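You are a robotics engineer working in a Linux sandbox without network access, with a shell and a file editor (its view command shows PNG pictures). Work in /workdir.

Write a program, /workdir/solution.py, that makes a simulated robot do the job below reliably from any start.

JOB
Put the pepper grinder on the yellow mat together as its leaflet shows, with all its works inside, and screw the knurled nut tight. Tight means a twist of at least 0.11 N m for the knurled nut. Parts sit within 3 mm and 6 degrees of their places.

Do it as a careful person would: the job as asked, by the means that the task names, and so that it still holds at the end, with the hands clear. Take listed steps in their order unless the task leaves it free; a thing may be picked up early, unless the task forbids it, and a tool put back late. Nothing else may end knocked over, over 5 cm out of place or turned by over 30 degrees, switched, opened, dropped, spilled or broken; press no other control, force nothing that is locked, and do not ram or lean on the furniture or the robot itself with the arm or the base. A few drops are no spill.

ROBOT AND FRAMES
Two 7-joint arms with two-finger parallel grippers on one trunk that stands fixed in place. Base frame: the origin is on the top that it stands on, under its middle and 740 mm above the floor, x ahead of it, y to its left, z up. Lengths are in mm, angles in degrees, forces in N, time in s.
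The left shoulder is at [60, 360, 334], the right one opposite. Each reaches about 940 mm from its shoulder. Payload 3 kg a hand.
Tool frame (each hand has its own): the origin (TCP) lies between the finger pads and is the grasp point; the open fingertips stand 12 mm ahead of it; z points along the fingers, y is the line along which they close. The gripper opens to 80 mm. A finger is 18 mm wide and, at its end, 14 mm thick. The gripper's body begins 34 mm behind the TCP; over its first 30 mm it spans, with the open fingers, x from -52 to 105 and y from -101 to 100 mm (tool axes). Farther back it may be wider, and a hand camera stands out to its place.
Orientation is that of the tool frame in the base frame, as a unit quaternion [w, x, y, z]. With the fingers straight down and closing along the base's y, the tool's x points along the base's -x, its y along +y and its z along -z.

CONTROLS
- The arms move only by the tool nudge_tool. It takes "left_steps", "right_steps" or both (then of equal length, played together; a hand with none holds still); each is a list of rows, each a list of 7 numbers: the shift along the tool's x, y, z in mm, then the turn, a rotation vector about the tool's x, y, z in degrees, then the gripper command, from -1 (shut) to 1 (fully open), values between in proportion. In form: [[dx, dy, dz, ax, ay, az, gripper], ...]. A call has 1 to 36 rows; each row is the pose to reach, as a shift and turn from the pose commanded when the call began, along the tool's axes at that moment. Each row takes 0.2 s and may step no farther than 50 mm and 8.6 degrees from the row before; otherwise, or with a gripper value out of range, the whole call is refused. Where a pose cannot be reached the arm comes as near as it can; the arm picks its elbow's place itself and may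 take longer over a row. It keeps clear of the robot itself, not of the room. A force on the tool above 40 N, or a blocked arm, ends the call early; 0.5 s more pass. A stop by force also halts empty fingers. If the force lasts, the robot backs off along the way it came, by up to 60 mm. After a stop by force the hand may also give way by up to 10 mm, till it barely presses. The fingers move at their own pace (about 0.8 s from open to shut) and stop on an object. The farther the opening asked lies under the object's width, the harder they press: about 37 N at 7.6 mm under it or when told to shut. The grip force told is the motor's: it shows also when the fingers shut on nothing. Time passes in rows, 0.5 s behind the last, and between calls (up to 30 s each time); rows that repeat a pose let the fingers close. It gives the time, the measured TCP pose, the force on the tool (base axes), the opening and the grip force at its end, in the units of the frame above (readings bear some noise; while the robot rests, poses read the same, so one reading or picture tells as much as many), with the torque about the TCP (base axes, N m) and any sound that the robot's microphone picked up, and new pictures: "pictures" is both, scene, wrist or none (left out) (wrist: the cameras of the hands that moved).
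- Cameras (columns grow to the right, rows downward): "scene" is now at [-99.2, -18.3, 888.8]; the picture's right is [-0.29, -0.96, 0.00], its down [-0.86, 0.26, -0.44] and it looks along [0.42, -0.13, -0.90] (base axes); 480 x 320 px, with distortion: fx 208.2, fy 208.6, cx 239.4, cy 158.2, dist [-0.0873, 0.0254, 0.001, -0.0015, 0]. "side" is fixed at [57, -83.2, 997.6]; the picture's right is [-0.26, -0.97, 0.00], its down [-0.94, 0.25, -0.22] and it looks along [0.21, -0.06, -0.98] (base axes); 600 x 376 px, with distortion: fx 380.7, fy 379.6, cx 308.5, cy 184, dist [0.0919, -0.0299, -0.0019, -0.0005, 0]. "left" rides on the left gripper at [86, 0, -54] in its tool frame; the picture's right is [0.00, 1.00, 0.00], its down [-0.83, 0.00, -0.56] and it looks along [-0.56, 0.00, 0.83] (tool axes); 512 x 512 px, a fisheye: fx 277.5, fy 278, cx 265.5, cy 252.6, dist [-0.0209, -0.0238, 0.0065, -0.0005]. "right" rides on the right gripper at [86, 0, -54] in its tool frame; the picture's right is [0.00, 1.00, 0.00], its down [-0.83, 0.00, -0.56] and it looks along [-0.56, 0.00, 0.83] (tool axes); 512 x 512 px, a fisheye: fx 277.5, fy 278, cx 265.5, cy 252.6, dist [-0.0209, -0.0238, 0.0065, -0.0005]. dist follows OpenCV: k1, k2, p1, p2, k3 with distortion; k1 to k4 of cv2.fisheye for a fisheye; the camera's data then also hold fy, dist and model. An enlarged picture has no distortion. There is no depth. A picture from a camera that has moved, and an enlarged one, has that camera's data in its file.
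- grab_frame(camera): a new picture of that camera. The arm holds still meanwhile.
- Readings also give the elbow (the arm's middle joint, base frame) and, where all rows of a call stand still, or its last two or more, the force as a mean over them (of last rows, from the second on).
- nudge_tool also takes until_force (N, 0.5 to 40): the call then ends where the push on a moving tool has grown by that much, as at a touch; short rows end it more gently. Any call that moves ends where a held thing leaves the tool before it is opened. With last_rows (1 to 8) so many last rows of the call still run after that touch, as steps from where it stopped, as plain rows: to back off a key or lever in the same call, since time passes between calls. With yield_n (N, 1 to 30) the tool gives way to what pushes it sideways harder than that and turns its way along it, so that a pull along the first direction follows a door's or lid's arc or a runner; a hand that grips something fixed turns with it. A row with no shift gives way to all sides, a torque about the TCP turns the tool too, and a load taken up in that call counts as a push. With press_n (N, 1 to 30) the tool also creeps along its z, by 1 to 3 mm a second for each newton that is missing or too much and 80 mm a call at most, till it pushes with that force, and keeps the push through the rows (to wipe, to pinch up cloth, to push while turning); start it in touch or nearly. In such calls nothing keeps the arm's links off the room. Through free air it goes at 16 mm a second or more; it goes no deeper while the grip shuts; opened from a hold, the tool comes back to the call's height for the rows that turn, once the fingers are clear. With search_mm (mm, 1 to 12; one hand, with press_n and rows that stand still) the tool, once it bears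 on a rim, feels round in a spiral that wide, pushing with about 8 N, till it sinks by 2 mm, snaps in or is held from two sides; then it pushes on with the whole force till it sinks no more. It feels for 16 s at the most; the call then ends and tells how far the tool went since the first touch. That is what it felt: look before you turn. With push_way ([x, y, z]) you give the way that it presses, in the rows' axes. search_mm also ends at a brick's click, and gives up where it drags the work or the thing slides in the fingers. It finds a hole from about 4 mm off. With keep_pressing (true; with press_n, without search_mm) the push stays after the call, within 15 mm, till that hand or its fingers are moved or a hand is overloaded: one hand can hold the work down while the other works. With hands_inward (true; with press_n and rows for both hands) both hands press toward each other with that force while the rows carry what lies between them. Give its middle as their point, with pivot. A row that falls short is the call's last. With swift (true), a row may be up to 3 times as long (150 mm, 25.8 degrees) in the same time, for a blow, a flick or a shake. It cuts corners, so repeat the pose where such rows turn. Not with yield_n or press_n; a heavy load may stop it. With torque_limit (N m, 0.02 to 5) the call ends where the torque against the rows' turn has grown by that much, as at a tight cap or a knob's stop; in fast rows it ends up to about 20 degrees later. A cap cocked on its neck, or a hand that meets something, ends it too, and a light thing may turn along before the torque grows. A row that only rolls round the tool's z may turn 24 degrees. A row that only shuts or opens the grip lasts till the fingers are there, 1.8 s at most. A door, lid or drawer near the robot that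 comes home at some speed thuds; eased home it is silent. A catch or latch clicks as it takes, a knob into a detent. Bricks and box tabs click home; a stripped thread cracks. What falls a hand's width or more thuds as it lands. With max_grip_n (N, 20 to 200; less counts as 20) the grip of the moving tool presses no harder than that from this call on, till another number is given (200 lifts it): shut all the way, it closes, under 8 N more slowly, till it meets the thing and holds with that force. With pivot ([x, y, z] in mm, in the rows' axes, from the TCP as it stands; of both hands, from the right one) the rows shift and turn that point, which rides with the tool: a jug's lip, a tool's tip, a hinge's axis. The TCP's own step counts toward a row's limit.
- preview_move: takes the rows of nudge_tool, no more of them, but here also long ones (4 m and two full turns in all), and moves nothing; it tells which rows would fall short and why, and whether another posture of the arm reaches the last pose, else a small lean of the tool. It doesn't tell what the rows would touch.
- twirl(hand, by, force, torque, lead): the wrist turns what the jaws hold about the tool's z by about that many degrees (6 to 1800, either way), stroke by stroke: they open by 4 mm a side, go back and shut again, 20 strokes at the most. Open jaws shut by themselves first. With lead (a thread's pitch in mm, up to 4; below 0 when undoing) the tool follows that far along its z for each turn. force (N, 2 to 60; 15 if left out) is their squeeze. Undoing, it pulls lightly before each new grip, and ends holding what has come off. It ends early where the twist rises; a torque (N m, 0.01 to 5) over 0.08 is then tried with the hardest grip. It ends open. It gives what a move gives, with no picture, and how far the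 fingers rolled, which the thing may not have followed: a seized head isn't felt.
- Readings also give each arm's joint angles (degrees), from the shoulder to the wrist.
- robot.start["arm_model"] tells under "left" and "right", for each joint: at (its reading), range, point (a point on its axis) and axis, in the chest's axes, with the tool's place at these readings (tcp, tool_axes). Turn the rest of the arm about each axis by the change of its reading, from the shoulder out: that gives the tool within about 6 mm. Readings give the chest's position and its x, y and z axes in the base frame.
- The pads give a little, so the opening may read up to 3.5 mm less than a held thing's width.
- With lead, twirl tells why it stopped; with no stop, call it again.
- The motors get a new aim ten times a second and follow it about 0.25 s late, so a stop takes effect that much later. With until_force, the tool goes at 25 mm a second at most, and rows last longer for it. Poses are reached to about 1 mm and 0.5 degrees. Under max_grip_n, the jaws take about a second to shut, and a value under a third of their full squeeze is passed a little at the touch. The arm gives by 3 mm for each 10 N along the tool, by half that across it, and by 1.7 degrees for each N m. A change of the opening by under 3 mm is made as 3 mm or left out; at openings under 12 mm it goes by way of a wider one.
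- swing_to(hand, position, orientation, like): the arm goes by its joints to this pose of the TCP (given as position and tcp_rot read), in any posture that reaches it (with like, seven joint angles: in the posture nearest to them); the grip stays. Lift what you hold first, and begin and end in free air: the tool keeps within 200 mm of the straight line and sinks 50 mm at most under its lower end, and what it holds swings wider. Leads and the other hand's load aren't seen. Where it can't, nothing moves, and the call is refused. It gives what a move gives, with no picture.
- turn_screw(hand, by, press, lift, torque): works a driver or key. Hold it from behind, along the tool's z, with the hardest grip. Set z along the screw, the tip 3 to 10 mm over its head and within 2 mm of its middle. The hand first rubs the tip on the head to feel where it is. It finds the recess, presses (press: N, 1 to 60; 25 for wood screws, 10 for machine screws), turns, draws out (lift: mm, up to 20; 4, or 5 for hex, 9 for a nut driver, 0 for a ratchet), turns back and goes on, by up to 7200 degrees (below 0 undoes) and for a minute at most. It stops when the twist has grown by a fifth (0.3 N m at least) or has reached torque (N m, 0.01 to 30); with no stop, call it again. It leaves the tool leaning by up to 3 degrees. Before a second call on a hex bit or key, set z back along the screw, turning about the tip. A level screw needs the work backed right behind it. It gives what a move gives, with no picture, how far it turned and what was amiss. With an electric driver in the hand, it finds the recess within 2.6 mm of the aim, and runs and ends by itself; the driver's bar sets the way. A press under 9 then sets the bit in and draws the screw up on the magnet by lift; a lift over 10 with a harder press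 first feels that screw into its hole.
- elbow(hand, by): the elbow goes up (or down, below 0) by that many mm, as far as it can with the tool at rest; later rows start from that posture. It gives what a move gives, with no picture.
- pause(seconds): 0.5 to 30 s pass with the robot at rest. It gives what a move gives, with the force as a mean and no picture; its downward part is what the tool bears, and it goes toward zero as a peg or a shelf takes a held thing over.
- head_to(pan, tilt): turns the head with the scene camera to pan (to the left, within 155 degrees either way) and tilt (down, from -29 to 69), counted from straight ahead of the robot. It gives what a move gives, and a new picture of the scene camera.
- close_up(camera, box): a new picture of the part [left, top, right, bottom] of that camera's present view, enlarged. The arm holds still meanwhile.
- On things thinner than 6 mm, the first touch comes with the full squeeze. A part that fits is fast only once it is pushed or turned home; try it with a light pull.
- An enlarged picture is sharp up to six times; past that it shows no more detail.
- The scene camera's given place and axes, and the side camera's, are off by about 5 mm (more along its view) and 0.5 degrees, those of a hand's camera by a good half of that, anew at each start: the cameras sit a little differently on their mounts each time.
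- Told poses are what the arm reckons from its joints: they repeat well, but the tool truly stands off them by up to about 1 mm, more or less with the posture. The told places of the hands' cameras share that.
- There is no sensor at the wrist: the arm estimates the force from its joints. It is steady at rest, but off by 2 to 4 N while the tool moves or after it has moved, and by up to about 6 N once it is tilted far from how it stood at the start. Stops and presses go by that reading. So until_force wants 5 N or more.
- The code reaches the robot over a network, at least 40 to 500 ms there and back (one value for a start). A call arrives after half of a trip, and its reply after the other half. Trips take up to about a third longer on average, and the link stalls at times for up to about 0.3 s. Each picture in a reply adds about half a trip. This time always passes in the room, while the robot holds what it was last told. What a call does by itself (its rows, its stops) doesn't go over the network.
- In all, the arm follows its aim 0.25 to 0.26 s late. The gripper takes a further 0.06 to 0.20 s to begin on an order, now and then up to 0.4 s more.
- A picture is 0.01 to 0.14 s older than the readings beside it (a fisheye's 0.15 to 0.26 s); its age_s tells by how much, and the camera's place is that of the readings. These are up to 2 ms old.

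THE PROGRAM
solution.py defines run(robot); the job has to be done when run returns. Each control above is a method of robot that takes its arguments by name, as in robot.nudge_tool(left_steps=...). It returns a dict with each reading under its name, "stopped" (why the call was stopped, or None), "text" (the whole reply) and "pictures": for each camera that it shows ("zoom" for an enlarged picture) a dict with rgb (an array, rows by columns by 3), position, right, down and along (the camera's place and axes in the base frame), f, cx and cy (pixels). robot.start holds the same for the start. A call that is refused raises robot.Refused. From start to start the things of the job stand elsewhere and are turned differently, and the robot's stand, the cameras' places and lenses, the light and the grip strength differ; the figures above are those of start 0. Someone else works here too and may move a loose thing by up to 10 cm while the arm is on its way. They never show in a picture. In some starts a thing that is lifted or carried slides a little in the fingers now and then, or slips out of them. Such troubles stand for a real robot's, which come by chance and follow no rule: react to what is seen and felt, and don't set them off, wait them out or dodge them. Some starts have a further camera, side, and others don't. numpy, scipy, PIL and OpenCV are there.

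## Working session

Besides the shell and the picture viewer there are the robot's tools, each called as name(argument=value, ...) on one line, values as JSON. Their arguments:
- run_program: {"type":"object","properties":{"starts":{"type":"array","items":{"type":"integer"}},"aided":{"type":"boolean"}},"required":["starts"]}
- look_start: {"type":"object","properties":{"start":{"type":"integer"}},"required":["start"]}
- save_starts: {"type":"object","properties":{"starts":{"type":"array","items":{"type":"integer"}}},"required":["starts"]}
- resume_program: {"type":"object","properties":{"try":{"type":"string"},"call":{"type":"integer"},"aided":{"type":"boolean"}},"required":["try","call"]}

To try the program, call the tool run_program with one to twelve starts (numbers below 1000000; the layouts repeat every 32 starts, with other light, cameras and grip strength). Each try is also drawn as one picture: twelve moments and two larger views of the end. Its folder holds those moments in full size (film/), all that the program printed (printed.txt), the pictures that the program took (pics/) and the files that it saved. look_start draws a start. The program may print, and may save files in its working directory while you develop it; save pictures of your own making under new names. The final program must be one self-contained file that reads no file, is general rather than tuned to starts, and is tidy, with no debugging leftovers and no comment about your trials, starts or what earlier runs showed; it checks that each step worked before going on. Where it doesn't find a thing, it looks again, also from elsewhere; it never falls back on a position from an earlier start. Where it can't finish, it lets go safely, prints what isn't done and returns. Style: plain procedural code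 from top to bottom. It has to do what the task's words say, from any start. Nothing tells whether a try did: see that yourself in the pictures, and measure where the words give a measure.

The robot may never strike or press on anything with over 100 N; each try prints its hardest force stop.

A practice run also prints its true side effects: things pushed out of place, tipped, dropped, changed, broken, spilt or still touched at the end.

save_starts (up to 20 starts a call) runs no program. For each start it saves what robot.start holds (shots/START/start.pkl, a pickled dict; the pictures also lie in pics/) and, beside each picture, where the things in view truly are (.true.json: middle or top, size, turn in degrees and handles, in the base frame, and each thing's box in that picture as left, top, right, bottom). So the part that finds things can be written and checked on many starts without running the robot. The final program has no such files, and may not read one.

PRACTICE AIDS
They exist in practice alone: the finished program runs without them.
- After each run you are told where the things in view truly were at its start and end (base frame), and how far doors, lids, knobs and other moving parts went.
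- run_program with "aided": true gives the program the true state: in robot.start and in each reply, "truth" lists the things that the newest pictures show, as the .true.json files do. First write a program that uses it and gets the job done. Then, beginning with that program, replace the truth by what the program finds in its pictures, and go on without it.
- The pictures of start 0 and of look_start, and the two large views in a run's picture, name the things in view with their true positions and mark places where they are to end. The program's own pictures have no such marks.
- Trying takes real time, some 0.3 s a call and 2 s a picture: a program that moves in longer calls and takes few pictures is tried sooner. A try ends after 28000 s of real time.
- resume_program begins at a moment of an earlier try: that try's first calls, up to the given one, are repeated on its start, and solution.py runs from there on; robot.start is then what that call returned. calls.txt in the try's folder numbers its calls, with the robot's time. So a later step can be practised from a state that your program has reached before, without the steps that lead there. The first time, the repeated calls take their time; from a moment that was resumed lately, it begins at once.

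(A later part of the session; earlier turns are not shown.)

run_program(starts=[0,1,3,4,5,6,7,9,10,11,12,13], aided=true)

```text
start 0: the program ran to its end; ended at 445 s after 270 calls; force stops 0; side effects: none; picture: runs/026_start0/film.png
truly, at the start (base frame, mm): grinder spindle middle [178.0, -190.0, 67.0], turned 105.0 degrees; grinding cone middle [228.0, -273.0, 9.0], turned 104.0 degrees; grinding ring middle [443.0, -158.0, 9.0], turned -150.0 degrees; grinder spring middle [385.0, -106.0, 10.0], turned 152.0 degrees; grinder body middle [341.0, -32.0, 43.0], turned 149.0 degrees; guide bush middle [261.0, -79.0, 6.0], turned 43.0 degrees; grinder head middle [326.0, -175.0, 18.0], turned -63.0 degrees; knurled nut middle [331.0, -341.0, 9.0], turned -138.0 degrees; leaflet middle [627.0, -195.0, 133.0], turned -94.0 degrees; cheese slate middle [425.0, 95.0, 7.0], turned -90.0 degrees; goat cheese box middle [425.0, 180.0, 14.0], turned -80.0 degrees; cheese safe roof middle [290.0, 132.0, 16.0], turned -90.0 degrees; leaflet middle [634.0, 295.0, 133.0], turned -90.0 degrees
truly, at the end (base frame, mm): 
[255] Looking round again: the nut slipped out of the fingers.
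[270] Not finished: stub: nut lies {'name': 'knurled nut', 'centre': [400.0, -352.0, 9.0], 'size': [21.0, 21.0, 17.0], 'yaw': -68.0, 'tilt': 175, 'foot_top_z': [-1.0, 19.0]}. N
[270] calls 270 cpu 11.372648306

start 1: the program ran to its end; ended at 225 s after 108 calls; force stops 0; side effects: none; picture: runs/026_start1/film.png
truly, at the start (base frame, mm): grinder spindle middle [452.0, -218.0, 67.0], turned -98.0 degrees; grinding cone middle [160.0, -256.0, 9.0], turned -76.0 degrees; grinding ring middle [290.0, -124.0, 9.0], turned 81.0 degrees; grinder spring middle [419.0, -290.0, 10.0], turned 32.0 degrees; grinder body middle [172.0, -98.0, 43.0], turned 11.0 degrees; guide bush middle [435.0, -100.0, 6.0], turned -82.0 degrees; grinder head middle [336.0, -281.0, 18.0], turned -112.0 degrees; knurled nut middle [266.0, -192.0, 9.0], turned 31.0 degrees; leaflet middle [636.0, -200.0, 133.0], turned -88.0 degrees; cheese slate middle [425.0, 95.0, 7.0], turned -90.0 degrees; leaflet middle [634.0, 295.0, 133.0], turned -90.0 degrees; leaflet middle [951.0, 105.0, 133.0], turned 90.0 degrees; goat cheese box middle [425.0, 180.0, 14.0], turned -80.0 degrees
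truly, at the end (base frame, mm): grinder spindle middle [452.0, -218.0, 67.0], turned -98.0 degrees; grinding cone middle [160.0, -256.0, 9.0], turned -76.0 degrees; grinding ring middle [290.0, -124.0, 9.0], turned 81.0 degrees; grinder spring middle [419.0, -290.0, 10.0], turned 32.0 degrees; grinder body middle [372.0, -164.0, 43.0], turned -49.0 degrees; guide bush middle [435.0, -100.0, 6.0], turned -82.0 degrees; grinder head middle [192.0, -43.0, 18.0], turned 8.0 degrees; knurled nut middle [266.0, -192.0, 9.0], turned 31.0 degrees; cheese safe roof middle [290.0, 132.0, 16.0], turned -90.0 degrees; cheese slate middle [425.0, 95.0, 7.0], turned -90.0 degrees; thumb nut middle [219.0, 260.0, 8.0], turned -90.0 degrees; goat cheese box middle [425.0, 180.0, 14.0], turned -80.0 degrees; gauze panel middle [346.0, 450.0, 48.0], turned -90.0 degrees; gauze panel middle [388.0, 450.0, 48.0], turned -90.0 degrees; gauze panel middle [304.0, 450.0, 48.0], turned -90.0 degrees; gauze panel middle [262.0, 450.0, 48.0], turned -90.0 degrees
[108] Not finished: the cone can't be brought to the spindle. Not fitted: cone, ring, spring, body, bush, head, nut.
[108] calls 108 cpu 10.253731827

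start 3: the program ran to its end; ended at 830 s after 400 calls; force stops 0; side effects: none; picture: runs/026_start3/film.png
truly, at the start (base frame, mm): grinder spindle middle [252.0, -229.0, 67.0], turned 41.0 degrees; grinding cone middle [304.0, -127.0, 9.0], turned -97.0 degrees; grinding ring middle [417.0, -96.0, 9.0], turned 19.0 degrees; grinder spring middle [315.0, -76.0, 10.0], turned 106.0 degrees; grinder body middle [111.0, -80.0, 43.0], turned 107.0 degrees; guide bush middle [321.0, -346.0, 6.0], turned 17.0 degrees; grinder head middle [344.0, -192.0, 18.0], turned 85.0 degrees; knurled nut middle [325.0, -297.0, 9.0], turned 5.0 degrees; leaflet middle [626.0, -193.0, 133.0], turned -90.0 degrees; cheese slate middle [425.0, 95.0, 7.0], turned -90.0 degrees; goat cheese box middle [425.0, 180.0, 14.0], turned -80.0 degrees; leaflet middle [634.0, 295.0, 133.0], turned -90.0 degrees
truly, at the end (base frame, mm): grinder spindle middle [417.0, -326.0, 67.0], turned -23.0 degrees; grinding cone middle [418.0, -326.0, 15.0], turned 157.0 degrees; grinding ring middle [418.0, -326.0, 15.0], turned 45.0 degrees; grinder spring middle [417.0, -326.0, 33.0], turned -167.0 degrees; grinder body middle [417.0, -326.0, 49.0], turned -23.0 degrees; guide bush middle [417.0, -326.0, 93.0], turned 61.0 degrees; grinder head middle [417.0, -326.0, 110.0], turned 65.0 degrees; knurled nut middle [417.0, -326.0, 137.0], turned 7.0 degrees; leaflet middle [626.0, -193.0, 133.0], turned -90.0 degrees; gauze panel middle [346.0, 450.0, 48.0], turned -90.0 degrees; gauze panel middle [388.0, 450.0, 48.0], turned -90.0 degrees; gauze panel middle [304.0, 450.0, 48.0], turned -90.0 degrees; gauze panel middle [262.0, 450.0, 48.0], turned -90.0 degrees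; cheese safe frame middle [328.0, 295.0, 57.0], turned -90.0 degrees; cheese slate middle [425.0, 95.0, 7.0], turned -90.0 degrees; panel holder middle [325.0, 450.0, 9.0], turned -90.0 degrees
[221] Looking round again: the head is not where it was.
[400] The pepper grinder is put together and its nut is tight.
[400] calls 400 cpu 13.996071062

start 4: the program ran to its end; ended at 534 s after 276 calls; force stops 0; side effects: none; picture: runs/026_start4/film.png
truly, at the start (base frame, mm): grinder spindle middle [402.0, -232.0, 67.0], turned 110.0 degrees; grinding cone middle [187.0, -126.0, 9.0], turned 123.0 degrees; grinding ring middle [222.0, -253.0, 9.0], turned 0.0 degrees; grinder spring middle [439.0, -149.0, 10.0], turned 97.0 degrees; grinder body middle [298.0, -133.0, 43.0], turned -116.0 degrees; guide bush middle [302.0, -305.0, 6.0], turned 99.0 degrees; grinder head middle [420.0, -26.0, 18.0], turned -15.0 degrees; knurled nut middle [193.0, -312.0, 9.0], turned -40.0 degrees; leaflet middle [625.0, -166.0, 133.0], turned -91.0 degrees; leaflet middle [634.0, 295.0, 133.0], turned -90.0 degrees; cheese slate middle [425.0, 95.0, 7.0], turned -90.0 degrees; leaflet middle [951.0, 105.0, 133.0], turned 90.0 degrees; goat cheese box middle [425.0, 180.0, 14.0], turned -80.0 degrees
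truly, at the end (base frame, mm): grinder spindle middle [403.0, -232.0, 67.0], turned 110.0 degrees; grinding cone middle [403.0, -232.0, 15.0], turned 24.0 degrees; grinding ring middle [403.0, -232.0, 15.0], turned 36.0 degrees; grinder spring middle [403.0, -232.0, 33.0], turned -3.0 degrees; grinder body middle [402.0, -232.0, 49.0], turned 75.0 degrees; guide bush middle [403.0, -232.0, 92.0], turned -179.0 degrees; grinder head middle [403.0, -232.0, 110.0], turned -71.0 degrees; knurled nut middle [193.0, -312.0, 9.0], turned -40.0 degrees; leaflet middle [625.0, -166.0, 133.0], turned -91.0 degrees; gauze panel middle [346.0, 450.0, 48.0], turned -90.0 degrees; gauze panel middle [388.0, 450.0, 48.0], turned -90.0 degrees; gauze panel middle [304.0, 450.0, 48.0], turned -90.0 degrees; gauze panel middle [262.0, 450.0, 48.0], turned -90.0 degrees; cheese safe frame middle [328.0, 295.0, 57.0], turned -90.0 degrees; cheese slate middle [425.0, 95.0, 7.0], turned -90.0 degrees; panel holder middle [325.0, 450.0, 9.0], turned -90.0 degrees
[41] Looking round again: the cone slipped out of the fingers.
[233] Looking round again: the head slipped out of the fingers.
[276] Not finished: the nut is out of reach. Not fitted: nut.
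[276] calls 276 cpu 11.58770384

start 5: the program ran to its end; ended at 806 s after 416 calls; force stops 0; side effects: none; picture: runs/026_start5/film.png
truly, at the start (base frame, mm): grinder spindle middle [454.0, -233.0, 67.0], turned -18.0 degrees; grinding cone middle [464.0, -168.0, 9.0], turned 87.0 degrees; grinding ring middle [325.0, -152.0, 9.0], turned 99.0 degrees; grinder spring middle [214.0, -269.0, 10.0], turned -152.0 degrees; grinder body middle [392.0, 12.0, 43.0], turned -77.0 degrees; guide bush middle [459.0, -318.0, 6.0], turned -146.0 degrees; grinder head middle [289.0, -364.0, 18.0], turned 46.0 degrees; knurled nut middle [313.0, -264.0, 9.0], turned 88.0 degrees; leaflet middle [622.0, -160.0, 133.0], turned -92.0 degrees; cheese slate middle [425.0, 95.0, 7.0], turned -90.0 degrees; leaflet middle [634.0, 295.0, 133.0], turned -90.0 degrees; goat cheese box middle [425.0, 180.0, 14.0], turned -80.0 degrees; leaflet middle [951.0, 105.0, 133.0], turned 90.0 degrees
truly, at the end (base frame, mm): grinder spindle middle [445.0, -229.0, 67.0], turned 45.0 degrees; grinding cone middle [446.0, -229.0, 15.0], turned 135.0 degrees; grinding ring middle [446.0, -229.0, 15.0], turned 162.0 degrees; grinder spring middle [446.0, -229.0, 33.0], turned -5.0 degrees; grinder body middle [446.0, -229.0, 49.0], turned -150.0 degrees; guide bush middle [446.0, -229.0, 92.0], turned 73.0 degrees; grinder head middle [445.0, -229.0, 110.0], turned 129.0 degrees; knurled nut middle [445.0, -229.0, 136.0], turned -72.0 degrees; leaflet middle [622.0, -160.0, 133.0], turned -92.0 degrees; cheese slate middle [425.0, 95.0, 7.0], turned -90.0 degrees; gauze panel middle [346.0, 450.0, 48.0], turned -90.0 degrees; gauze panel middle [388.0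, 450.0, 48.0], turned -90.0 degrees; gauze panel middle [304.0, 450.0, 48.0], turned -90.0 degrees; gauze panel middle [262.0, 450.0, 48.0], turned -90.0 degrees; cheese safe roof middle [290.0, 132.0, 16.0], turned -90.0 degrees; cheese safe frame middle [328.0, 295.0, 57.0], turned -90.0 degrees
[206] Looking round again: the head slipped out of the fingers.
[416] The pepper grinder is put together and its nut is tight.
[416] calls 416 cpu 13.188744868

start 6: the program ran to its end; ended at 726 s after 424 calls; force stops 0; side effects: none; picture: runs/026_start6/film.png
truly, at the start (base frame, mm): grinder spindle middle [441.0, -198.0, 67.0], turned 134.0 degrees; grinding cone middle [252.0, -357.0, 9.0], turned -52.0 degrees; grinding ring middle [457.0, -378.0, 9.0], turned 72.0 degrees; grinder spring middle [266.0, -253.0, 10.0], turned -96.0 degrees; grinder body middle [165.0, -126.0, 43.0], turned 140.0 degrees; guide bush middle [332.0, -355.0, 6.0], turned -77.0 degrees; grinder head middle [440.0, -54.0, 18.0], turned 104.0 degrees; knurled nut middle [213.0, -264.0, 9.0], turned -80.0 degrees; leaflet middle [625.0, -180.0, 133.0], turned -91.0 degrees; cheese slate middle [425.0, 95.0, 7.0], turned -90.0 degrees; goat cheese box middle [425.0, 180.0, 14.0], turned -80.0 degrees; leaflet middle [634.0, 295.0, 133.0], turned -90.0 degrees
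truly, at the end (base frame, mm): grinder spindle middle [430.0, -193.0, 67.0], turned -161.0 degrees; grinding cone middle [430.0, -193.0, 15.0], turned 109.0 degrees; grinding ring middle [431.0, -193.0, 15.0], turned 139.0 degrees; grinder spring middle [431.0, -194.0, 33.0], turned -27.0 degrees; grinder body middle [431.0, -194.0, 49.0], turned 172.0 degrees; guide bush middle [431.0, -193.0, 92.0], turned 8.0 degrees; grinder head middle [430.0, -193.0, 110.0], turned -170.0 degrees; knurled nut middle [430.0, -193.0, 136.0], turned 112.0 degrees; leaflet middle [625.0, -180.0, 133.0], turned -91.0 degrees; cheese slate middle [425.0, 95.0, 7.0], turned -90.0 degrees; cheese safe roof middle [290.0, 132.0, 16.0], turned -90.0 degrees; goat cheese box middle [425.0, 180.0, 14.0], turned -80.0 degrees; gauze panel middle [346.0, 450.0, 48.0], turned -90.0 degrees; gauze panel middle [388.0, 450.0, 48.0], turned -90.0 degrees; gauze panel middle [304.0, 450.0, 48.0], turned -90.0 degrees; gauze panel middle [262.0, 450.0, 48.0], turned -90.0 degrees
[250] Looking round again: the nut is not where it was.
[424] The pepper grinder is put together and its nut is tight.
[424] calls 424 cpu 12.793113618

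start 7: the program ran to its end; ended at 260 s after 212 calls; force stops 0; side effects: none; picture: runs/026_start7/film.png
truly, at the start (base frame, mm): grinder spindle middle [453.0, -83.0, 67.0], turned 13.0 degrees; grinding cone middle [444.0, -256.0, 9.0], turned 20.0 degrees; grinding ring middle [307.0, -205.0, 9.0], turned 77.0 degrees; grinder spring middle [436.0, -139.0, 10.0], turned -94.0 degrees; grinder body middle [302.0, -63.0, 43.0], turned -77.0 degrees; guide bush middle [188.0, -63.0, 6.0], turned -174.0 degrees; grinder head middle [236.0, -217.0, 18.0], turned -17.0 degrees; knurled nut middle [386.0, -292.0, 9.0], turned -175.0 degrees; leaflet middle [634.0, 295.0, 133.0], turned -90.0 degrees; leaflet middle [638.0, -161.0, 133.0], turned -90.0 degrees; cheese slate middle [425.0, 95.0, 7.0], turned -90.0 degrees; goat cheese box middle [425.0, 180.0, 14.0], turned -80.0 degrees; leaflet middle [951.0, 105.0, 133.0], turned 90.0 degrees; cheese safe roof middle [290.0, 132.0, 16.0], turned -90.0 degrees; cheese safe frame middle [328.0, 295.0, 57.0], turned -90.0 degrees
truly, at the end (base frame, mm): grinder spindle middle [453.0, -83.0, 67.0], turned 13.0 degrees; grinding cone middle [453.0, -83.0, 15.0], turned 13.0 degrees; grinding ring middle [454.0, -83.0, 15.0], turned 57.0 degrees; grinder spring middle [334.0, -154.0, 7.0], turned -133.0 degrees; grinder body middle [302.0, -63.0, 43.0], turned -77.0 degrees; guide bush middle [188.0, -63.0, 6.0], turned -174.0 degrees; grinder head middle [236.0, -217.0, 18.0], turned -17.0 degrees; knurled nut middle [386.0, -292.0, 9.0], turned -175.0 degrees; gauze panel middle [346.0, 450.0, 48.0], turned -90.0 degrees; gauze panel middle [388.0, 450.0, 48.0], turned -90.0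 degrees; gauze panel middle [304.0, 450.0, 48.0], turned -90.0 degrees; gauze panel middle [262.0, 450.0, 48.0], turned -90.0 degrees; cheese safe frame middle [328.0, 295.0, 57.0], turned -90.0 degrees; panel holder middle [325.0, 450.0, 9.0], turned -90.0 degrees; leaflet middle [638.0, -161.0, 133.0], turned -90.0 degrees; thumb nut middle [219.0, 330.0, 8.0], turned -90.0 degrees
[113] Looking round again: the spring is not where it was.
[128] Not finished: stub: spring lies {'name': 'grinder spring', 'centre': [334.0, -154.0, 7.0], 'size': [14.0, 14.0, 20.0], 'yaw': -133.0, 'tilt': 90, 'foot_top_z': [-2.0, 16.
[128] calls 128 cpu 7.468258718

start 9: the program ran to its end; ended at 732 s after 405 calls; force stops 0; side effects: none; picture: runs/026_start9/film.png
truly, at the start (base frame, mm): grinder spindle middle [281.0, -245.0, 67.0], turned -147.0 degrees; grinding cone middle [327.0, -159.0, 9.0], turned 154.0 degrees; grinding ring middle [481.0, -283.0, 9.0], turned 30.0 degrees; grinder spring middle [267.0, -145.0, 10.0], turned -165.0 degrees; grinder body middle [320.0, -84.0, 43.0], turned -100.0 degrees; guide bush middle [279.0, -315.0, 6.0], turned 97.0 degrees; grinder head middle [397.0, -250.0, 18.0], turned 55.0 degrees; knurled nut middle [256.0, -61.0, 9.0], turned -135.0 degrees; leaflet middle [637.0, -197.0, 133.0], turned -92.0 degrees; cheese slate middle [425.0, 95.0, 7.0], turned -90.0 degrees; goat cheese box middle [425.0, 180.0, 14.0], turned -80.0 degrees
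truly, at the end (base frame, mm): grinder spindle middle [418.0, -151.0, 67.0], turned -117.0 degrees; grinding cone middle [418.0, -151.0, 15.0], turned -117.0 degrees; grinding ring middle [418.0, -152.0, 15.0], turned 151.0 degrees; grinder spring middle [418.0, -150.0, 33.0], turned 94.0 degrees; grinder body middle [417.0, -152.0, 49.0], turned -99.0 degrees; guide bush middle [418.0, -151.0, 93.0], turned 155.0 degrees; grinder head middle [417.0, -151.0, 110.0], turned -122.0 degrees; knurled nut middle [418.0, -151.0, 136.0], turned 78.0 degrees; cheese slate middle [425.0, 95.0, 7.0], turned -90.0 degrees; leaflet middle [637.0, -197.0, 133.0], turned -92.0 degrees; cheese safe roof middle [290.0, 132.0, 16.0], turned -90.0 degrees; goat cheese box middle [425.0, 180.0, 14.0], turned -80.0 degrees; gauze panel middle [346.0, 450.0, 48.0], turned -90.0 degrees; gauze panel middle [388.0, 450.0, 48.0], turned -90.0 degrees; gauze panel middle [304.0, 450.0, 48.0], turned -90.0 degrees; gauze panel middle [262.0, 450.0, 48.0], turned -90.0 degrees
[405] The pepper grinder is put together and its nut is tight.
[405] calls 405 cpu 11.738610807

start 10: the program ran to its end; ended at 243 s after 166 calls; force stops 0; side effects: none; picture: runs/026_start10/film.png
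truly, at the start (base frame, mm): grinder spindle middle [402.0, -119.0, 67.0], turned 158.0 degrees; grinding cone middle [470.0, -7.0, 9.0], turned 175.0 degrees; grinding ring middle [180.0, -4.0, 9.0], turned 52.0 degrees; grinder spring middle [205.0, -257.0, 10.0], turned 69.0 degrees; grinder body middle [431.0, -253.0, 43.0], turned 103.0 degrees; guide bush middle [320.0, -81.0, 6.0], turned 46.0 degrees; grinder head middle [349.0, -283.0, 18.0], turned -97.0 degrees; knurled nut middle [434.0, -389.0, 9.0], turned -166.0 degrees; leaflet middle [608.0, -165.0, 133.0], turned -91.0 degrees; leaflet middle [634.0, 295.0, 133.0], turned -90.0 degrees; cheese slate middle [425.0, 95.0, 7.0], turned -90.0 degrees; goat cheese box middle [425.0, 180.0, 14.0], turned -80.0 degrees; leaflet middle [951.0, 105.0, 133.0], turned 90.0 degrees
truly, at the end (base frame, mm): grinder spindle middle [401.0, -118.0, 67.0], turned 158.0 degrees; grinding cone middle [401.0, -118.0, 15.0], turned -110.0 degrees; grinding ring middle [400.0, -118.0, 15.0], turned -89.0 degrees; grinder spring middle [402.0, -118.0, 33.0], turned 82.0 degrees; grinder body middle [469.0, -177.0, 26.0], turned -80.0 degrees; guide bush middle [320.0, -81.0, 6.0], turned 46.0 degrees; grinder head middle [349.0, -283.0, 18.0], turned -97.0 degrees; knurled nut middle [434.0, -389.0, 9.0], turned -166.0 degrees; gauze panel middle [346.0, 450.0, 48.0], turned -90.0 degrees; gauze panel middle [388.0, 450.0, 48.0], turned -90.0 degrees; gauze panel middle [304.0, 450.0, 48.0], turned -90.0 degrees; gauze panel middle [262.0, 450.0, 48.0], turned -90.0 degrees; cheese safe frame middle [328.0, 295.0, 57.0], turned -90.0 degrees; leaflet middle [610.0, -165.0, 133.0], turned -91.0 degrees; panel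 holder middle [325.0, 450.0, 9.0], turned -90.0 degrees; thumb nut middle [219.0, 330.0, 8.0], turned -90.0 degrees
[98] Looking round again: the fingers didn't shut on the spring.
[151] Looking round again: the body slipped out of the fingers.
[166] Not finished: stub: body lies {'name': 'grinder body', 'centre': [469.0, -177.0, 26.0], 'size': [54.0, 54.0, 86.0], 'yaw': -80.0, 'tilt': 92, 'foot_top_z': [-12.0, 64.0]}
[166] calls 166 cpu 7.129397654

start 11: the program ran to its end; ended at 1018 s after 514 calls; force stops 1, the hardest at 40 N; side effects: none; picture: runs/026_start11/film.png
truly, at the start (base frame, mm): grinder spindle middle [260.0, -468.0, 67.0], turned -178.0 degrees; grinding cone middle [318.0, -288.0, 9.0], turned 27.0 degrees; grinding ring middle [393.0, -280.0, 9.0], turned -31.0 degrees; grinder spring middle [247.0, -235.0, 10.0], turned 24.0 degrees; grinder body middle [362.0, -378.0, 43.0], turned 80.0 degrees; guide bush middle [482.0, -434.0, 6.0], turned -109.0 degrees; grinder head middle [402.0, -209.0, 18.0], turned 173.0 degrees; knurled nut middle [431.0, -406.0, 9.0], turned -129.0 degrees; cheese slate middle [425.0, -5.0, 7.0], turned -90.0 degrees; leaflet middle [634.0, 195.0, 133.0], turned -90.0 degrees; goat cheese box middle [425.0, 80.0, 14.0], turned -80.0 degrees; leaflet middle [638.0, -294.0, 133.0], turned -91.0 degrees; cheese safe roof middle [290.0, 32.0, 16.0], turned -90.0 degrees
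truly, at the end (base frame, mm): grinder spindle middle [303.0, -157.0, 67.0], turned -133.0 degrees; grinding cone middle [304.0, -157.0, 15.0], turned 46.0 degrees; grinding ring middle [304.0, -156.0, 15.0], turned 151.0 degrees; grinder spring middle [303.0, -157.0, 33.0], turned 8.0 degrees; grinder body middle [303.0, -156.0, 49.0], turned 139.0 degrees; guide bush middle [303.0, -156.0, 92.0], turned -132.0 degrees; grinder head middle [303.0, -156.0, 110.0], turned 47.0 degrees; knurled nut middle [402.0, -417.0, 9.0], turned -19.0 degrees; leaflet middle [638.0, -294.0, 133.0], turned -91.0 degrees; gauze panel middle [346.0, 350.0, 48.0], turned -90.0 degrees; gauze panel middle [388.0, 350.0, 48.0], turned -90.0 degrees; gauze panel middle [304.0, 350.0, 48.0], turned -90.0 degrees; gauze panel middle [262.0, 350.0, 48.0], turned -90.0 degrees; panel holder middle [325.0, 350.0, 9.0], turned -90.0 degrees; cheese safe frame middle [328.0, 195.0, 57.0], turned -90.0 degrees
[113] Looking round again: the spring is not where it was.
[309] Looking round again: the nut is not where it was.
[347] Looking round again: the nut is not where it was.
[423] Looking round again: the nut is not where it was.
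[514] Not finished: the nut can't be brought to the spindle. Not fitted: nut.
[514] calls 514 cpu 19.608397456

start 12: the program ran to its end; ended at 79 s after 55 calls; force stops 0; side effects: none; picture: runs/026_start12/film.png
truly, at the start (base frame, mm): grinder spindle middle [363.0, -339.0, 67.0], turned 2.0 degrees; grinding cone middle [232.0, -210.0, 9.0], turned 97.0 degrees; grinding ring middle [204.0, -292.0, 9.0], turned 97.0 degrees; grinder spring middle [194.0, -145.0, 10.0], turned -33.0 degrees; grinder body middle [126.0, -207.0, 43.0], turned 77.0 degrees; guide bush middle [276.0, -59.0, 6.0], turned 167.0 degrees; grinder head middle [422.0, -98.0, 18.0], turned 82.0 degrees; knurled nut middle [498.0, -131.0, 9.0], turned 140.0 degrees; leaflet middle [639.0, -168.0, 133.0], turned -91.0 degrees; cheese slate middle [425.0, 95.0, 7.0], turned -90.0 degrees; goat cheese box middle [425.0, 180.0, 14.0], turned -80.0 degrees; leaflet middle [634.0, 295.0, 133.0], turned -90.0 degrees; cheese safe roof middle [290.0, 132.0, 16.0], turned -90.0 degrees; cheese safe frame middle [328.0, 295.0, 57.0], turned -90.0 degrees
truly, at the end (base frame, mm): grinder spindle middle [363.0, -339.0, 67.0], turned 2.0 degrees; grinding cone middle [362.0, -339.0, 15.0], turned 92.0 degrees; grinding ring middle [204.0, -292.0, 9.0], turned 97.0 degrees; grinder spring middle [194.0, -145.0, 10.0], turned -33.0 degrees; grinder body middle [126.0, -207.0, 43.0], turned 77.0 degrees; guide bush middle [276.0, -59.0, 6.0], turned 167.0 degrees; grinder head middle [422.0, -98.0, 18.0], turned 82.0 degrees; knurled nut middle [498.0, -131.0, 9.0], turned 140.0 degrees; leaflet middle [639.0, -168.0, 133.0], turned -91.0 degrees; gauze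 panel middle [346.0, 450.0, 48.0], turned -90.0 degrees; gauze panel middle [388.0, 450.0, 48.0], turned -90.0 degrees; gauze panel middle [304.0, 450.0, 48.0], turned -90.0 degrees; gauze panel middle [262.0, 450.0, 48.0], turned -90.0 degrees; cheese safe frame middle [328.0, 295.0, 57.0], turned -90.0 degrees; panel holder middle [325.0, 450.0, 9.0], turned -90.0 degrees; thumb nut middle [219.0, 330.0, 8.0], turned -90.0 degrees
[55] Not finished: the grinder is out of reach. Not fitted: cone, ring, spring, body, bush, head, nut.
[55] calls 55 cpu 2.733011527

start 13: the program ran to its end; ended at 182 s after 108 calls; force stops 0; side effects: none; picture: runs/026_start13/film.png
truly, at the start (base frame, mm): grinder spindle middle [414.0, -248.0, 67.0], turned -14.0 degrees; grinding cone middle [133.0, -478.0, 9.0], turned 8.0 degrees; grinding ring middle [403.0, -393.0, 9.0], turned 141.0 degrees; grinder spring middle [428.0, -319.0, 10.0], turned 21.0 degrees; grinder body middle [429.0, -505.0, 43.0], turned 0.0 degrees; guide bush middle [297.0, -545.0, 6.0], turned -24.0 degrees; grinder head middle [276.0, -385.0, 18.0], turned -108.0 degrees; knurled nut middle [359.0, -482.0, 9.0], turned -125.0 degrees; leaflet middle [634.0, 95.0, 133.0], turned -90.0 degrees; goat cheese box middle [425.0, -20.0, 14.0], turned -80.0 degrees; cheese slate middle [425.0, -105.0, 7.0], turned -90.0 degrees; leaflet middle [632.0, -350.0, 133.0], turned -91.0 degrees; cheese safe frame middle [328.0, 95.0, 57.0], turned -90.0 degrees; cheese safe roof middle [290.0, -68.0, 16.0], turned -90.0 degrees; gauze panel middle [388.0, 250.0, 48.0], turned -90.0 degrees
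truly, at the end (base frame, mm): grinder spindle middle [414.0, -248.0, 67.0], turned -14.0 degrees; grinding cone middle [133.0, -478.0, 9.0], turned 8.0 degrees; grinding ring middle [403.0, -393.0, 9.0], turned 141.0 degrees; grinder spring middle [428.0, -319.0, 10.0], turned 21.0 degrees; grinder body middle [429.0, -505.0, 43.0], turned 0.0 degrees; guide bush middle [297.0, -545.0, 6.0], turned -24.0 degrees; grinder head middle [344.0, -531.0, 18.0], turned -60.0 degrees; knurled nut middle [359.0, -482.0, 9.0], turned -125.0 degrees; leaflet middle [632.0, -350.0, 133.0], turned -91.0 degrees; gauze panel middle [346.0, 250.0, 48.0], turned -90.0 degrees; gauze panel middle [388.0, 250.0, 48.0], turned -90.0 degrees; gauze panel middle [304.0, 250.0, 48.0], turned -90.0 degrees; gauze panel middle [262.0, 250.0, 48.0], turned -90.0 degrees; panel holder middle [325.0, 250.0, 9.0], turned -90.0 degrees
[108] Not finished: the cone can't be brought to the spindle. Not fitted: cone, ring, spring, body, bush, head, nut.
[108] calls 108 cpu 9.007782027
```

```bash
cd /workdir; f(){ echo "=== $1"; grep -v "survey truth\|^mat" runs/026_start$1/log.txt | sed -n "$2" | cut -c1-${3:-260}; }; f 1 '7,16p' 330; f 13 '7,14p' 330; echo; f 12 '$!d'; tail -9 runs/026_start12/log.txt | cut -c1-330; echo == 4; tail -12 runs/026_start4/log.txt | cut -c1-300
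```

```text
=== 1
  [32] enter: none of 0
  [32] enter: none of 0
  [34] enter #0 of 59 lean 12 cost 1.8 gap 40 [172.   -98.    85.57] [  69.  -35.   -1.  157.   -2.   70. -182.]
  [36] fit 2 take body [171.81 -98.35   0.13  -0.     0.    11.07] d [-0.19 -0.35 -0.17 -0.    0.    0.07] found [0.96] T [172. -98.  43.  11.   0.]
  [42] fit 3 check_load body [176.14 -87.13 199.76   0.04  -0.02  11.06] d [-0.26  0.06 -0.67  0.04 -0.02 -0.02] found [0.88] T [176. -87. 243.  11.   0.]
  [44] enter #0 of 18 lean  cost 0.0 gap 21 [ 372.14 -164.25   86.14] [  26.  -22.    4.  147.    6.   66. -164.]
  [46] fit 4 check_load body [ 372.05 -163.7    70.7     0.24   -0.21  -48.85] d [ 0.28  0.65  0.44  0.24 -0.21  0.09] found [0.86] T [ 372. -163.  114.  -49.    0.]
  [51] enter: none of 0
  [51] enter: none of 0
  [53] enter #0 of 46 lean -12 cost 1.8 gap 20 [ 336.   -281.     19.57] [ 19. -28.  -1. 163.  -5.  57. -16.]
=== 13
  [32] enter: none of 0
  [32] enter: none of 0
  [34] enter #0 of 16 lean -25 cost 3.5 gap 31 [ 276.   -385.     20.54] [ -4. -27.  -1. 161.  -2.  71.  -1.]
  [36] fit 2 take head [ 275.79 -384.85    0.3     0.      0.   -107.98] d [-0.21  0.15  0.    0.    0.    0.02] found [0.98] T [ 276. -385.   18. -108.    0.]
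  [42] fit 3 check_load head [ 311.27 -389.09  198.42   -0.02   -0.07 -106.6 ] d [-0.02 -0.27 -1.88 -0.02 -0.07  1.38] found [0.9] T [ 312. -389.  217. -106.    0.]
  [44] enter #0 of 1 lean  cost 10.7 gap 4 [ 343.97 -532.37   22.18] [ -28.  -17.   -7.  163.  -40.   12. -129.]
  [46] fit 4 check_load head [ 343.87 -532.56   67.28    0.42    0.78   29.45] d [ 0.14 -0.43 -3.54  0.42  0.78  1.05] found [0.8] T [ 343. -532.   85.   31.    1.]
  [48] >> nudge_tool ["stopped in row 5 (right hand): the force on the tool changed by as much as was asked; the commanded pose now lies on the row's line, as far along as the tool got"]

=== 12
  [36] fit 2 take cone [ 231.47 -210.48    0.39    0.     -0.     97.15] d [-0.53 -0.48  0.09  0.   -0.    0.15] found [0.4] T [ 232. -210.    9.   97.    0.]
  [42] fit 3 check_load cone [ 250.2  -194.74  200.42    0.03    0.12   97.09] d [-0.62 -0.23  0.13  0.03  0.12 -0.07] found [0.5] T [ 251. -195.  208.   97.    0.]
  [44] enter #0 of 2 lean  cost 0.0 gap 40 [ 363.18 -339.07  100.98] [ 10. -12.  -1. 148. -11.  67. -17.]
  [48] fit 4 look_at_spindle spindle [ 362.41 -338.92    0.23    0.02    0.02    1.72] d [-0.29  0.26 -0.07  0.02  0.02 -0.96] found [0.8  0.81] T [ 363. -339.   67.    2.    0.]
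  [49] fit 5 check_load cone [ 382.45 -305.07  149.91    0.19   -0.09   92.77] d [ 0.03 -0.07  0.29  0.19 -0.09  0.09] found [0.54] T [ 383. -305.  158.   93.    0.]
DBG insert (0, 0, 0) depth 48.21398907858939 of 48.29999941358243 [-0.3  0.   0.1]
  [55] enter: none of 0
Not finished: the grinder is out of reach. Not fitted: cone, ring, spring, body, bush, head, nut.
calls 55 cpu 2.733011527
== 4
  [257] fit 37 check_load head [ 460.48 -122.32  200.24   -0.1    -0.03  -17.75] d [ 0.24 -0.14 -0.71 -0.1  -0.03  0.22] found [0.92] T [ 461. -122.  219.  -18.    0.]
  [259] enter #0 of 3 lean  cost 0.1 gap 40 [ 402.9  -231.73  111.66] [ 16. -15.  -4. 153.  -1.  41.  38.]
  [263] fit 38 look_at_spindle spindle [ 402.57 -232.34    0.58   -0.01   -0.    109.64] d [-0.43 -0.34  0.28 -0.01 -0.   -0.36] found [0.69 0.67] T [ 403. -232.   67.  110.    0.]
  [264] fit 39 check_load head [ 470.53 -244.2   150.05   -0.08    0.03  -70.1 ] d [ 0.04 -0.44  0.8  -0.08  0.03 -0.1 ] found [0.92] T [ 471. -244.  168.  -70.    0.]
DBG insert (0, 0, 0) depth 42.43526544652062 of 42.30000000000001 [-0.5  0.8 -0.1]
  [272] enter #0 of 4 lean  cost 0.1 gap 40 [ 402.57 -232.34  160.58] [ 24. -21.  -7. 160.  -4.  41. -90.]
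  [274] fit 40 look_at_spindle spindle [ 402.95 -232.6     0.13    0.      0.    109.63] d [ 0.38 -0.26 -0.17  0.    0.   -0.  ] found [0.57] T [ 403. -232.   67.  110.    0.]
  [275] fit 41 is_seated head [ 403.12 -232.42   91.25   -0.16    0.24  109.52] d [ 0.17  0.19 -0.58 -0.16  0.24 -0.11] found [0.86] T [ 403. -232.  110.  -71.    0.]
  [276] enter: none of 0
  [276] enter: none of 0
Not finished: the nut is out of reach. Not fitted: nut.
calls 276 cpu 11.58770384
```

```bash
cd /workdir; for s in 0 3 4 5 6 7 9 10 11; do echo "=== $s"; grep -B3 -A1 "^Looking" runs/026_start$s/log.txt | grep -v "survey truth" | cut -c1-200; grep "truth moved" runs/026_start$s/log.txt | cut -c1-150 | head -8; done
```

```text
=== 0
  [248] enter #0 of 8 lean -25 cost 4.0 gap 24 [ 331.   -341.     16.54] [-20. -25.  11. 163.  38.  52.  56.]
  [250] fit 42 take nut [ 331.28 -340.2     0.17   -0.      0.   -137.95] d [ 0.28  0.8  -0.13 -0.    0.    0.05] found [0.47] T [ 331. -341.    9. -138.    0.]
  [255] >> nudge_tool ['heard: thud', 'stopped in row 4 (right hand): the held thing left the tool; the commanded pose is now the measured one']
Looking round again: the nut slipped out of the fingers.
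=== 3
  [216] fit 35 is_seated bush [ 422.4  -326.76   85.75   -0.34    0.07   12.18] d [ 0.16  0.16 -0.34 -0.34  0.07  0.19] found [0.56] T [ 423. -326.   92.  101.    0.]
  [219] enter #0 of 84 lean 0 cost 0.7 gap 34 [ 344.  -192.    19.3] [ 30. -27.   1. 164.   1.  42.  35.]
  [221] fit 36 take head [ 345.05 -188.27    0.38   -0.      0.     84.9 ] d [ 1.05  3.73  0.08 -0.    0.   -0.1 ] found [0.02] T [ 378. -135.   18.   84.    0.]
Looking round again: the head is not where it was.
  [56] !! truth moved head [ 344. -192.   18.   85.    0.] -> [ 369. -151.   18.   84.    0.]
  [57] !! truth moved head [ 369. -151.   18.   84.    0.] -> [ 378. -135.   18.   84.    0.]
  [206] !! truth moved body [ 424. -324.   49.    6.    0.] -> [ 423. -328.   49.   30.    0.]
  [206] !! truth moved bush [ 424. -324.   93.   89.    0.] -> [ 423. -328.   92.  113.    0.]
=== 4
  [34] enter #0 of 10 lean -25 cost 2.9 gap 26 [ 187.   -126.     15.54] [ 69. -27.   4. 163. -20.  61. -38.]
  [36] fit 2 take cone [ 186.64 -126.89    0.39   -0.     -0.    122.99] d [-0.36 -0.89  0.09 -0.   -0.   -0.01] found [0.49] T [ 187. -126.    9.  123.    0.]
  [41] >> nudge_tool ['heard: thud', 'stopped in row 5 (right hand): the held thing left the tool; the commanded pose is now the measured one']
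Looking round again: the cone slipped out of the fingers.
--
  [226] fit 34 take head [419.2  -26.64  -0.1   -0.    -0.   -15.13] d [-0.8  -0.64 -0.4  -0.   -0.   -0.13] found [0.96] T [420. -26.  18. -15.   0.]
  [232] fit 35 check_load head [419.49 -26.24 199.61   0.14   0.22 -15.21] d [-0.09  0.17 -0.4   0.14  0.22 -0.08] found [0.94] T [420. -27. 218. -15.   0.]
  [233] >> swing_to ['heard: thud', 'stopped (right hand): the held thing left the tool; the commanded pose is now the measured one']
Looking round again: the head slipped out of the fingers.
=== 5
  [200] enter #0 of 18 lean -25 cost 3.0 gap 26 [ 289.   -364.     20.54] [  2. -28.  -3. 162.  -2.  71.   0.]
  [202] fit 33 take head [ 288.16 -364.37   -0.08    0.      0.     46.13] d [-0.84 -0.37 -0.38  0.    0.    0.13] found [0.87] T [ 289. -364.   18.   46.    0.]
  [206] >> nudge_tool ['stopped in row 4 (right hand): the held thing left the tool; the commanded pose is now the measured one']
Looking round again: the head slipped out of the fingers.
  [292] !! truth moved cone [ 457. -234.   15.   72.    0.] -> [ 453. -231.   15.   55.    0.]
  [292] !! truth moved spring [ 457. -234.   33.  -68.    0.] -> [ 453. -231.   33.  -85.    0.]
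  [292] !! truth moved body [ 457. -234.   49.  150.    0.] -> [ 454. -231.   49.  133.    0.]
  [292] !! truth moved bush [ 457. -234.   93.   13.    0.] -> [ 454. -231.   93.   -4.    0.]
  [410] !! truth moved spindle [ 449. -228.   67.   45.    0.] -> [ 445. -229.   67.   45.    0.]
  [410] !! truth moved ring [ 450. -228.   15.  162.    0.] -> [ 446. -229.   15.  162.    0.]
  [410] !! truth moved head [ 449. -228.  110.  129.    0.] -> [ 445. -229.  110.  129.    0.]
  [410] !! truth moved nut [ 449. -228.  136.  -71.    0.] -> [ 445. -229.  136.  -72.    0.]
=== 6
  [241] fit 41 check_load nut [ 303.85 -111.68   70.73    0.36    0.12  -80.63] d [-0.11  0.19  0.28  0.36  0.12 -0.2 ] found [0.47] T [ 304. -111.   81.  -80.    0.]
  [248] enter #0 of 21 lean 0 cost 0.3 gap 40 [ 304.19 -112.1    15.3 ] [ 44. -24.   2. 163.   1.  41.  35.]
  [250] fit 42 take nut [ 309.57 -110.67    0.54   -0.      0.    -80.79] d [ 5.38  1.43  0.24 -0.    0.   -0.16] found [0.28] T [ 304. -112.    9.  -80.    0.]
Looking round again: the nut is not where it was.
  [404] !! truth moved cone [ 432. -194.   15.  -16.    1.] -> [ 435. -191.   15.  -30.    0.]
  [404] !! truth moved ring [ 431. -195.   15.   15.    1.] -> [ 434. -192.   15.    1.    0.]
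=== 7
  [106] >> nudge_tool ['right hand out of reach, approached as far as the arm can: row 6 (row 6: joint 6, 7 at its end (1 is at the shoulder); short by 4.0 mm and 1.0 degrees)']
  [111] enter #0 of 40 lean 0 cost 0.1 gap 25 [ 357.35 -159.98   15.3 ] [ 34. -22.  -0. 161.  -0.  41.  53.]
  [113] fit 17 take spring [ 353.12 -159.72    0.17    0.     -0.    -79.43] d [-4.23  0.26 -0.13  0.   -0.   -0.01] found [0.03] T [ 334. -154.    7. -133.   90.]
Looking round again: the spring is not where it was.
=== 9
  [266] !! truth moved cone [ 424. -154.   15. -174.    0.] -> [ 425. -158.   15. -175.    1.]
  [266] !! truth moved ring [ 423. -154.   15.   92.    0.] -> [ 425. -159.   16.   93.    1.]
  [266] !! truth moved body [ 423. -154.   49. -156.    0.] -> [ 424. -158.   49. -154.    1.]
  [268] !! truth moved spindle [ 424. -157.   68. -175.    1.] -> [ 423. -153.   67.  172.    0.]
  [268] !! truth moved cone [ 425. -158.   15. -175.    1.] -> [ 424. -154.   15.  171.    0.]
  [268] !! truth moved ring [ 425. -159.   16.   93.    1.] -> [ 424. -154.   15.   80.    0.]
  [268] !! truth moved spring [ 425. -157.   33.   36.    1.] -> [ 424. -153.   33.   23.    0.]
  [268] !! truth moved body [ 424. -158.   50. -154.    1.] -> [ 423. -154.   49. -167.    0.]
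=== 10
  [94] fit 14 take spring [ 204.6  -258.6     0.23    0.     -0.     68.96] d [-0.4  -1.6  -0.07  0.   -0.   -0.04] found [0.77] T [ 205. -257.   10.   69.    0.]
  [95] !! truth moved spring [ 205. -257.   10.   69.    0.] -> [ 229. -269.   10.   63.    0.]
  [96] !! truth moved spring [ 229. -269.   10.   63.    0.] -> [ 266. -289.   10.   68.    0.]
Looking round again: the fingers didn't shut on the spring.
--
  [145] enter #0 of 93 lean 0 cost 0.0 gap 40 [ 431.  -253.    85.3] [  16.  -25.    0.  152.    0.   53. -132.]
  [147] fit 21 take body [ 432.13 -253.41   -0.24    0.      0.    102.98] d [ 1.13 -0.41 -0.54  0.    0.   -0.02] found [0.79] T [ 431. -253.   43.  103.    0.]
  [151] >> nudge_tool ['stopped in row 5 (right hand): the held thing left the tool; the commanded pose is now the measured one']
Looking round again: the body slipped out of the fingers.
  [153] !! truth moved body [ 468. -171.   26.  -79.   92.] -> [ 469. -177.   26.  -80.   92.]
  [95] !! truth moved spring [ 205. -257.   10.   69.    0.] -> [ 229. -269.   10.   63.    0.]
  [96] !! truth moved spring [ 229. -269.   10.   63.    0.] -> [ 266. -289.   10.   68.    0.]
  [153] !! truth moved body [ 468. -171.   26.  -79.   92.] -> [ 469. -177.   26.  -80.   92.]
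=== 11
  [112] !! truth moved spring [ 247. -235.   10.   24.    0.] -> [ 200. -208.   10.   24.    0.]
  [113] !! truth moved spring [ 200. -208.   10.   24.    0.] -> [ 166. -190.   10.   21.    0.]
  [113] fit 17 take spring [ 247.4  -234.58    0.3    -0.      0.     24.01] d [ 0.4   0.42  0.   -0.    0.    0.01] found [0.01] T [ 166. -190.   10.   21.    0.]
Looking round again: the spring is not where it was.
--
  [307] enter #0 of 21 lean 0 cost 0.4 gap 40 [ 399.97 -415.81   15.3 ] [-10. -25.   1. 164.   0.  41.  39.]
  [308] >> nudge_tool ['stops so far: 1, the hardest at 40 N']
  [309] fit 49 take nut [ 403.44 -413.18    0.32   -0.      0.   -108.52] d [ 3.47  2.63  0.02 -0.    0.    0.02] found [0.11] T [ 408. -412.    9. -108.    0.]
Looking round again: the nut is not where it was.
  [310] >> nudge_tool ['stops so far: 1, the hardest at 40 N']
--
  [345] enter #0 of 21 lean 0 cost 0.4 gap 40 [ 400.3  -415.99   15.3 ] [-11. -25.   2. 164.   1.  42.  38.]
  [346] >> nudge_tool ['stops so far: 1, the hardest at 40 N']
  [347] fit 53 take nut [ 397.46 -420.48    0.42    0.     -0.     72.31] d [-2.84 -4.5   0.12  0.   -0.   -0.02] found [0.17] T [ 397. -422.    9.   72.    0.]
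Looking round again: the nut is not where it was.
  [348] >> nudge_tool ['stops so far: 1, the hardest at 40 N']
--
  [421] enter #0 of 21 lean 0 cost 0.4 gap 40 [ 399.79 -415.89   15.3 ] [-11. -25.   2. 164.   1.  42.  37.]
  [422] >> nudge_tool ['stops so far: 1, the hardest at 40 N']
  [423] fit 63 take nut [ 396.19 -419.34    0.3     0.     -0.    -77.1 ] d [-3.6  -3.45  0.    0.   -0.    0.03] found [0.14] T [ 396. -422.    9.  -78.    0.]
Looking round again: the nut is not where it was.
  [424] >> nudge_tool ['stops so far: 1, the hardest at 40 N']
  [112] !! truth moved spring [ 247. -235.   10.   24.    0.] -> [ 200. -208.   10.   24.    0.]
  [113] !! truth moved spring [ 200. -208.   10.   24.    0.] -> [ 166. -190.   10.   21.    0.]
  [225] !! truth moved body [ 303. -154.   49.  127.    0.] -> [ 305. -158.   49.  148.    0.]
  [225] !! truth moved bush [ 303. -154.   92. -144.    0.] -> [ 305. -158.   92. -123.    0.]
```

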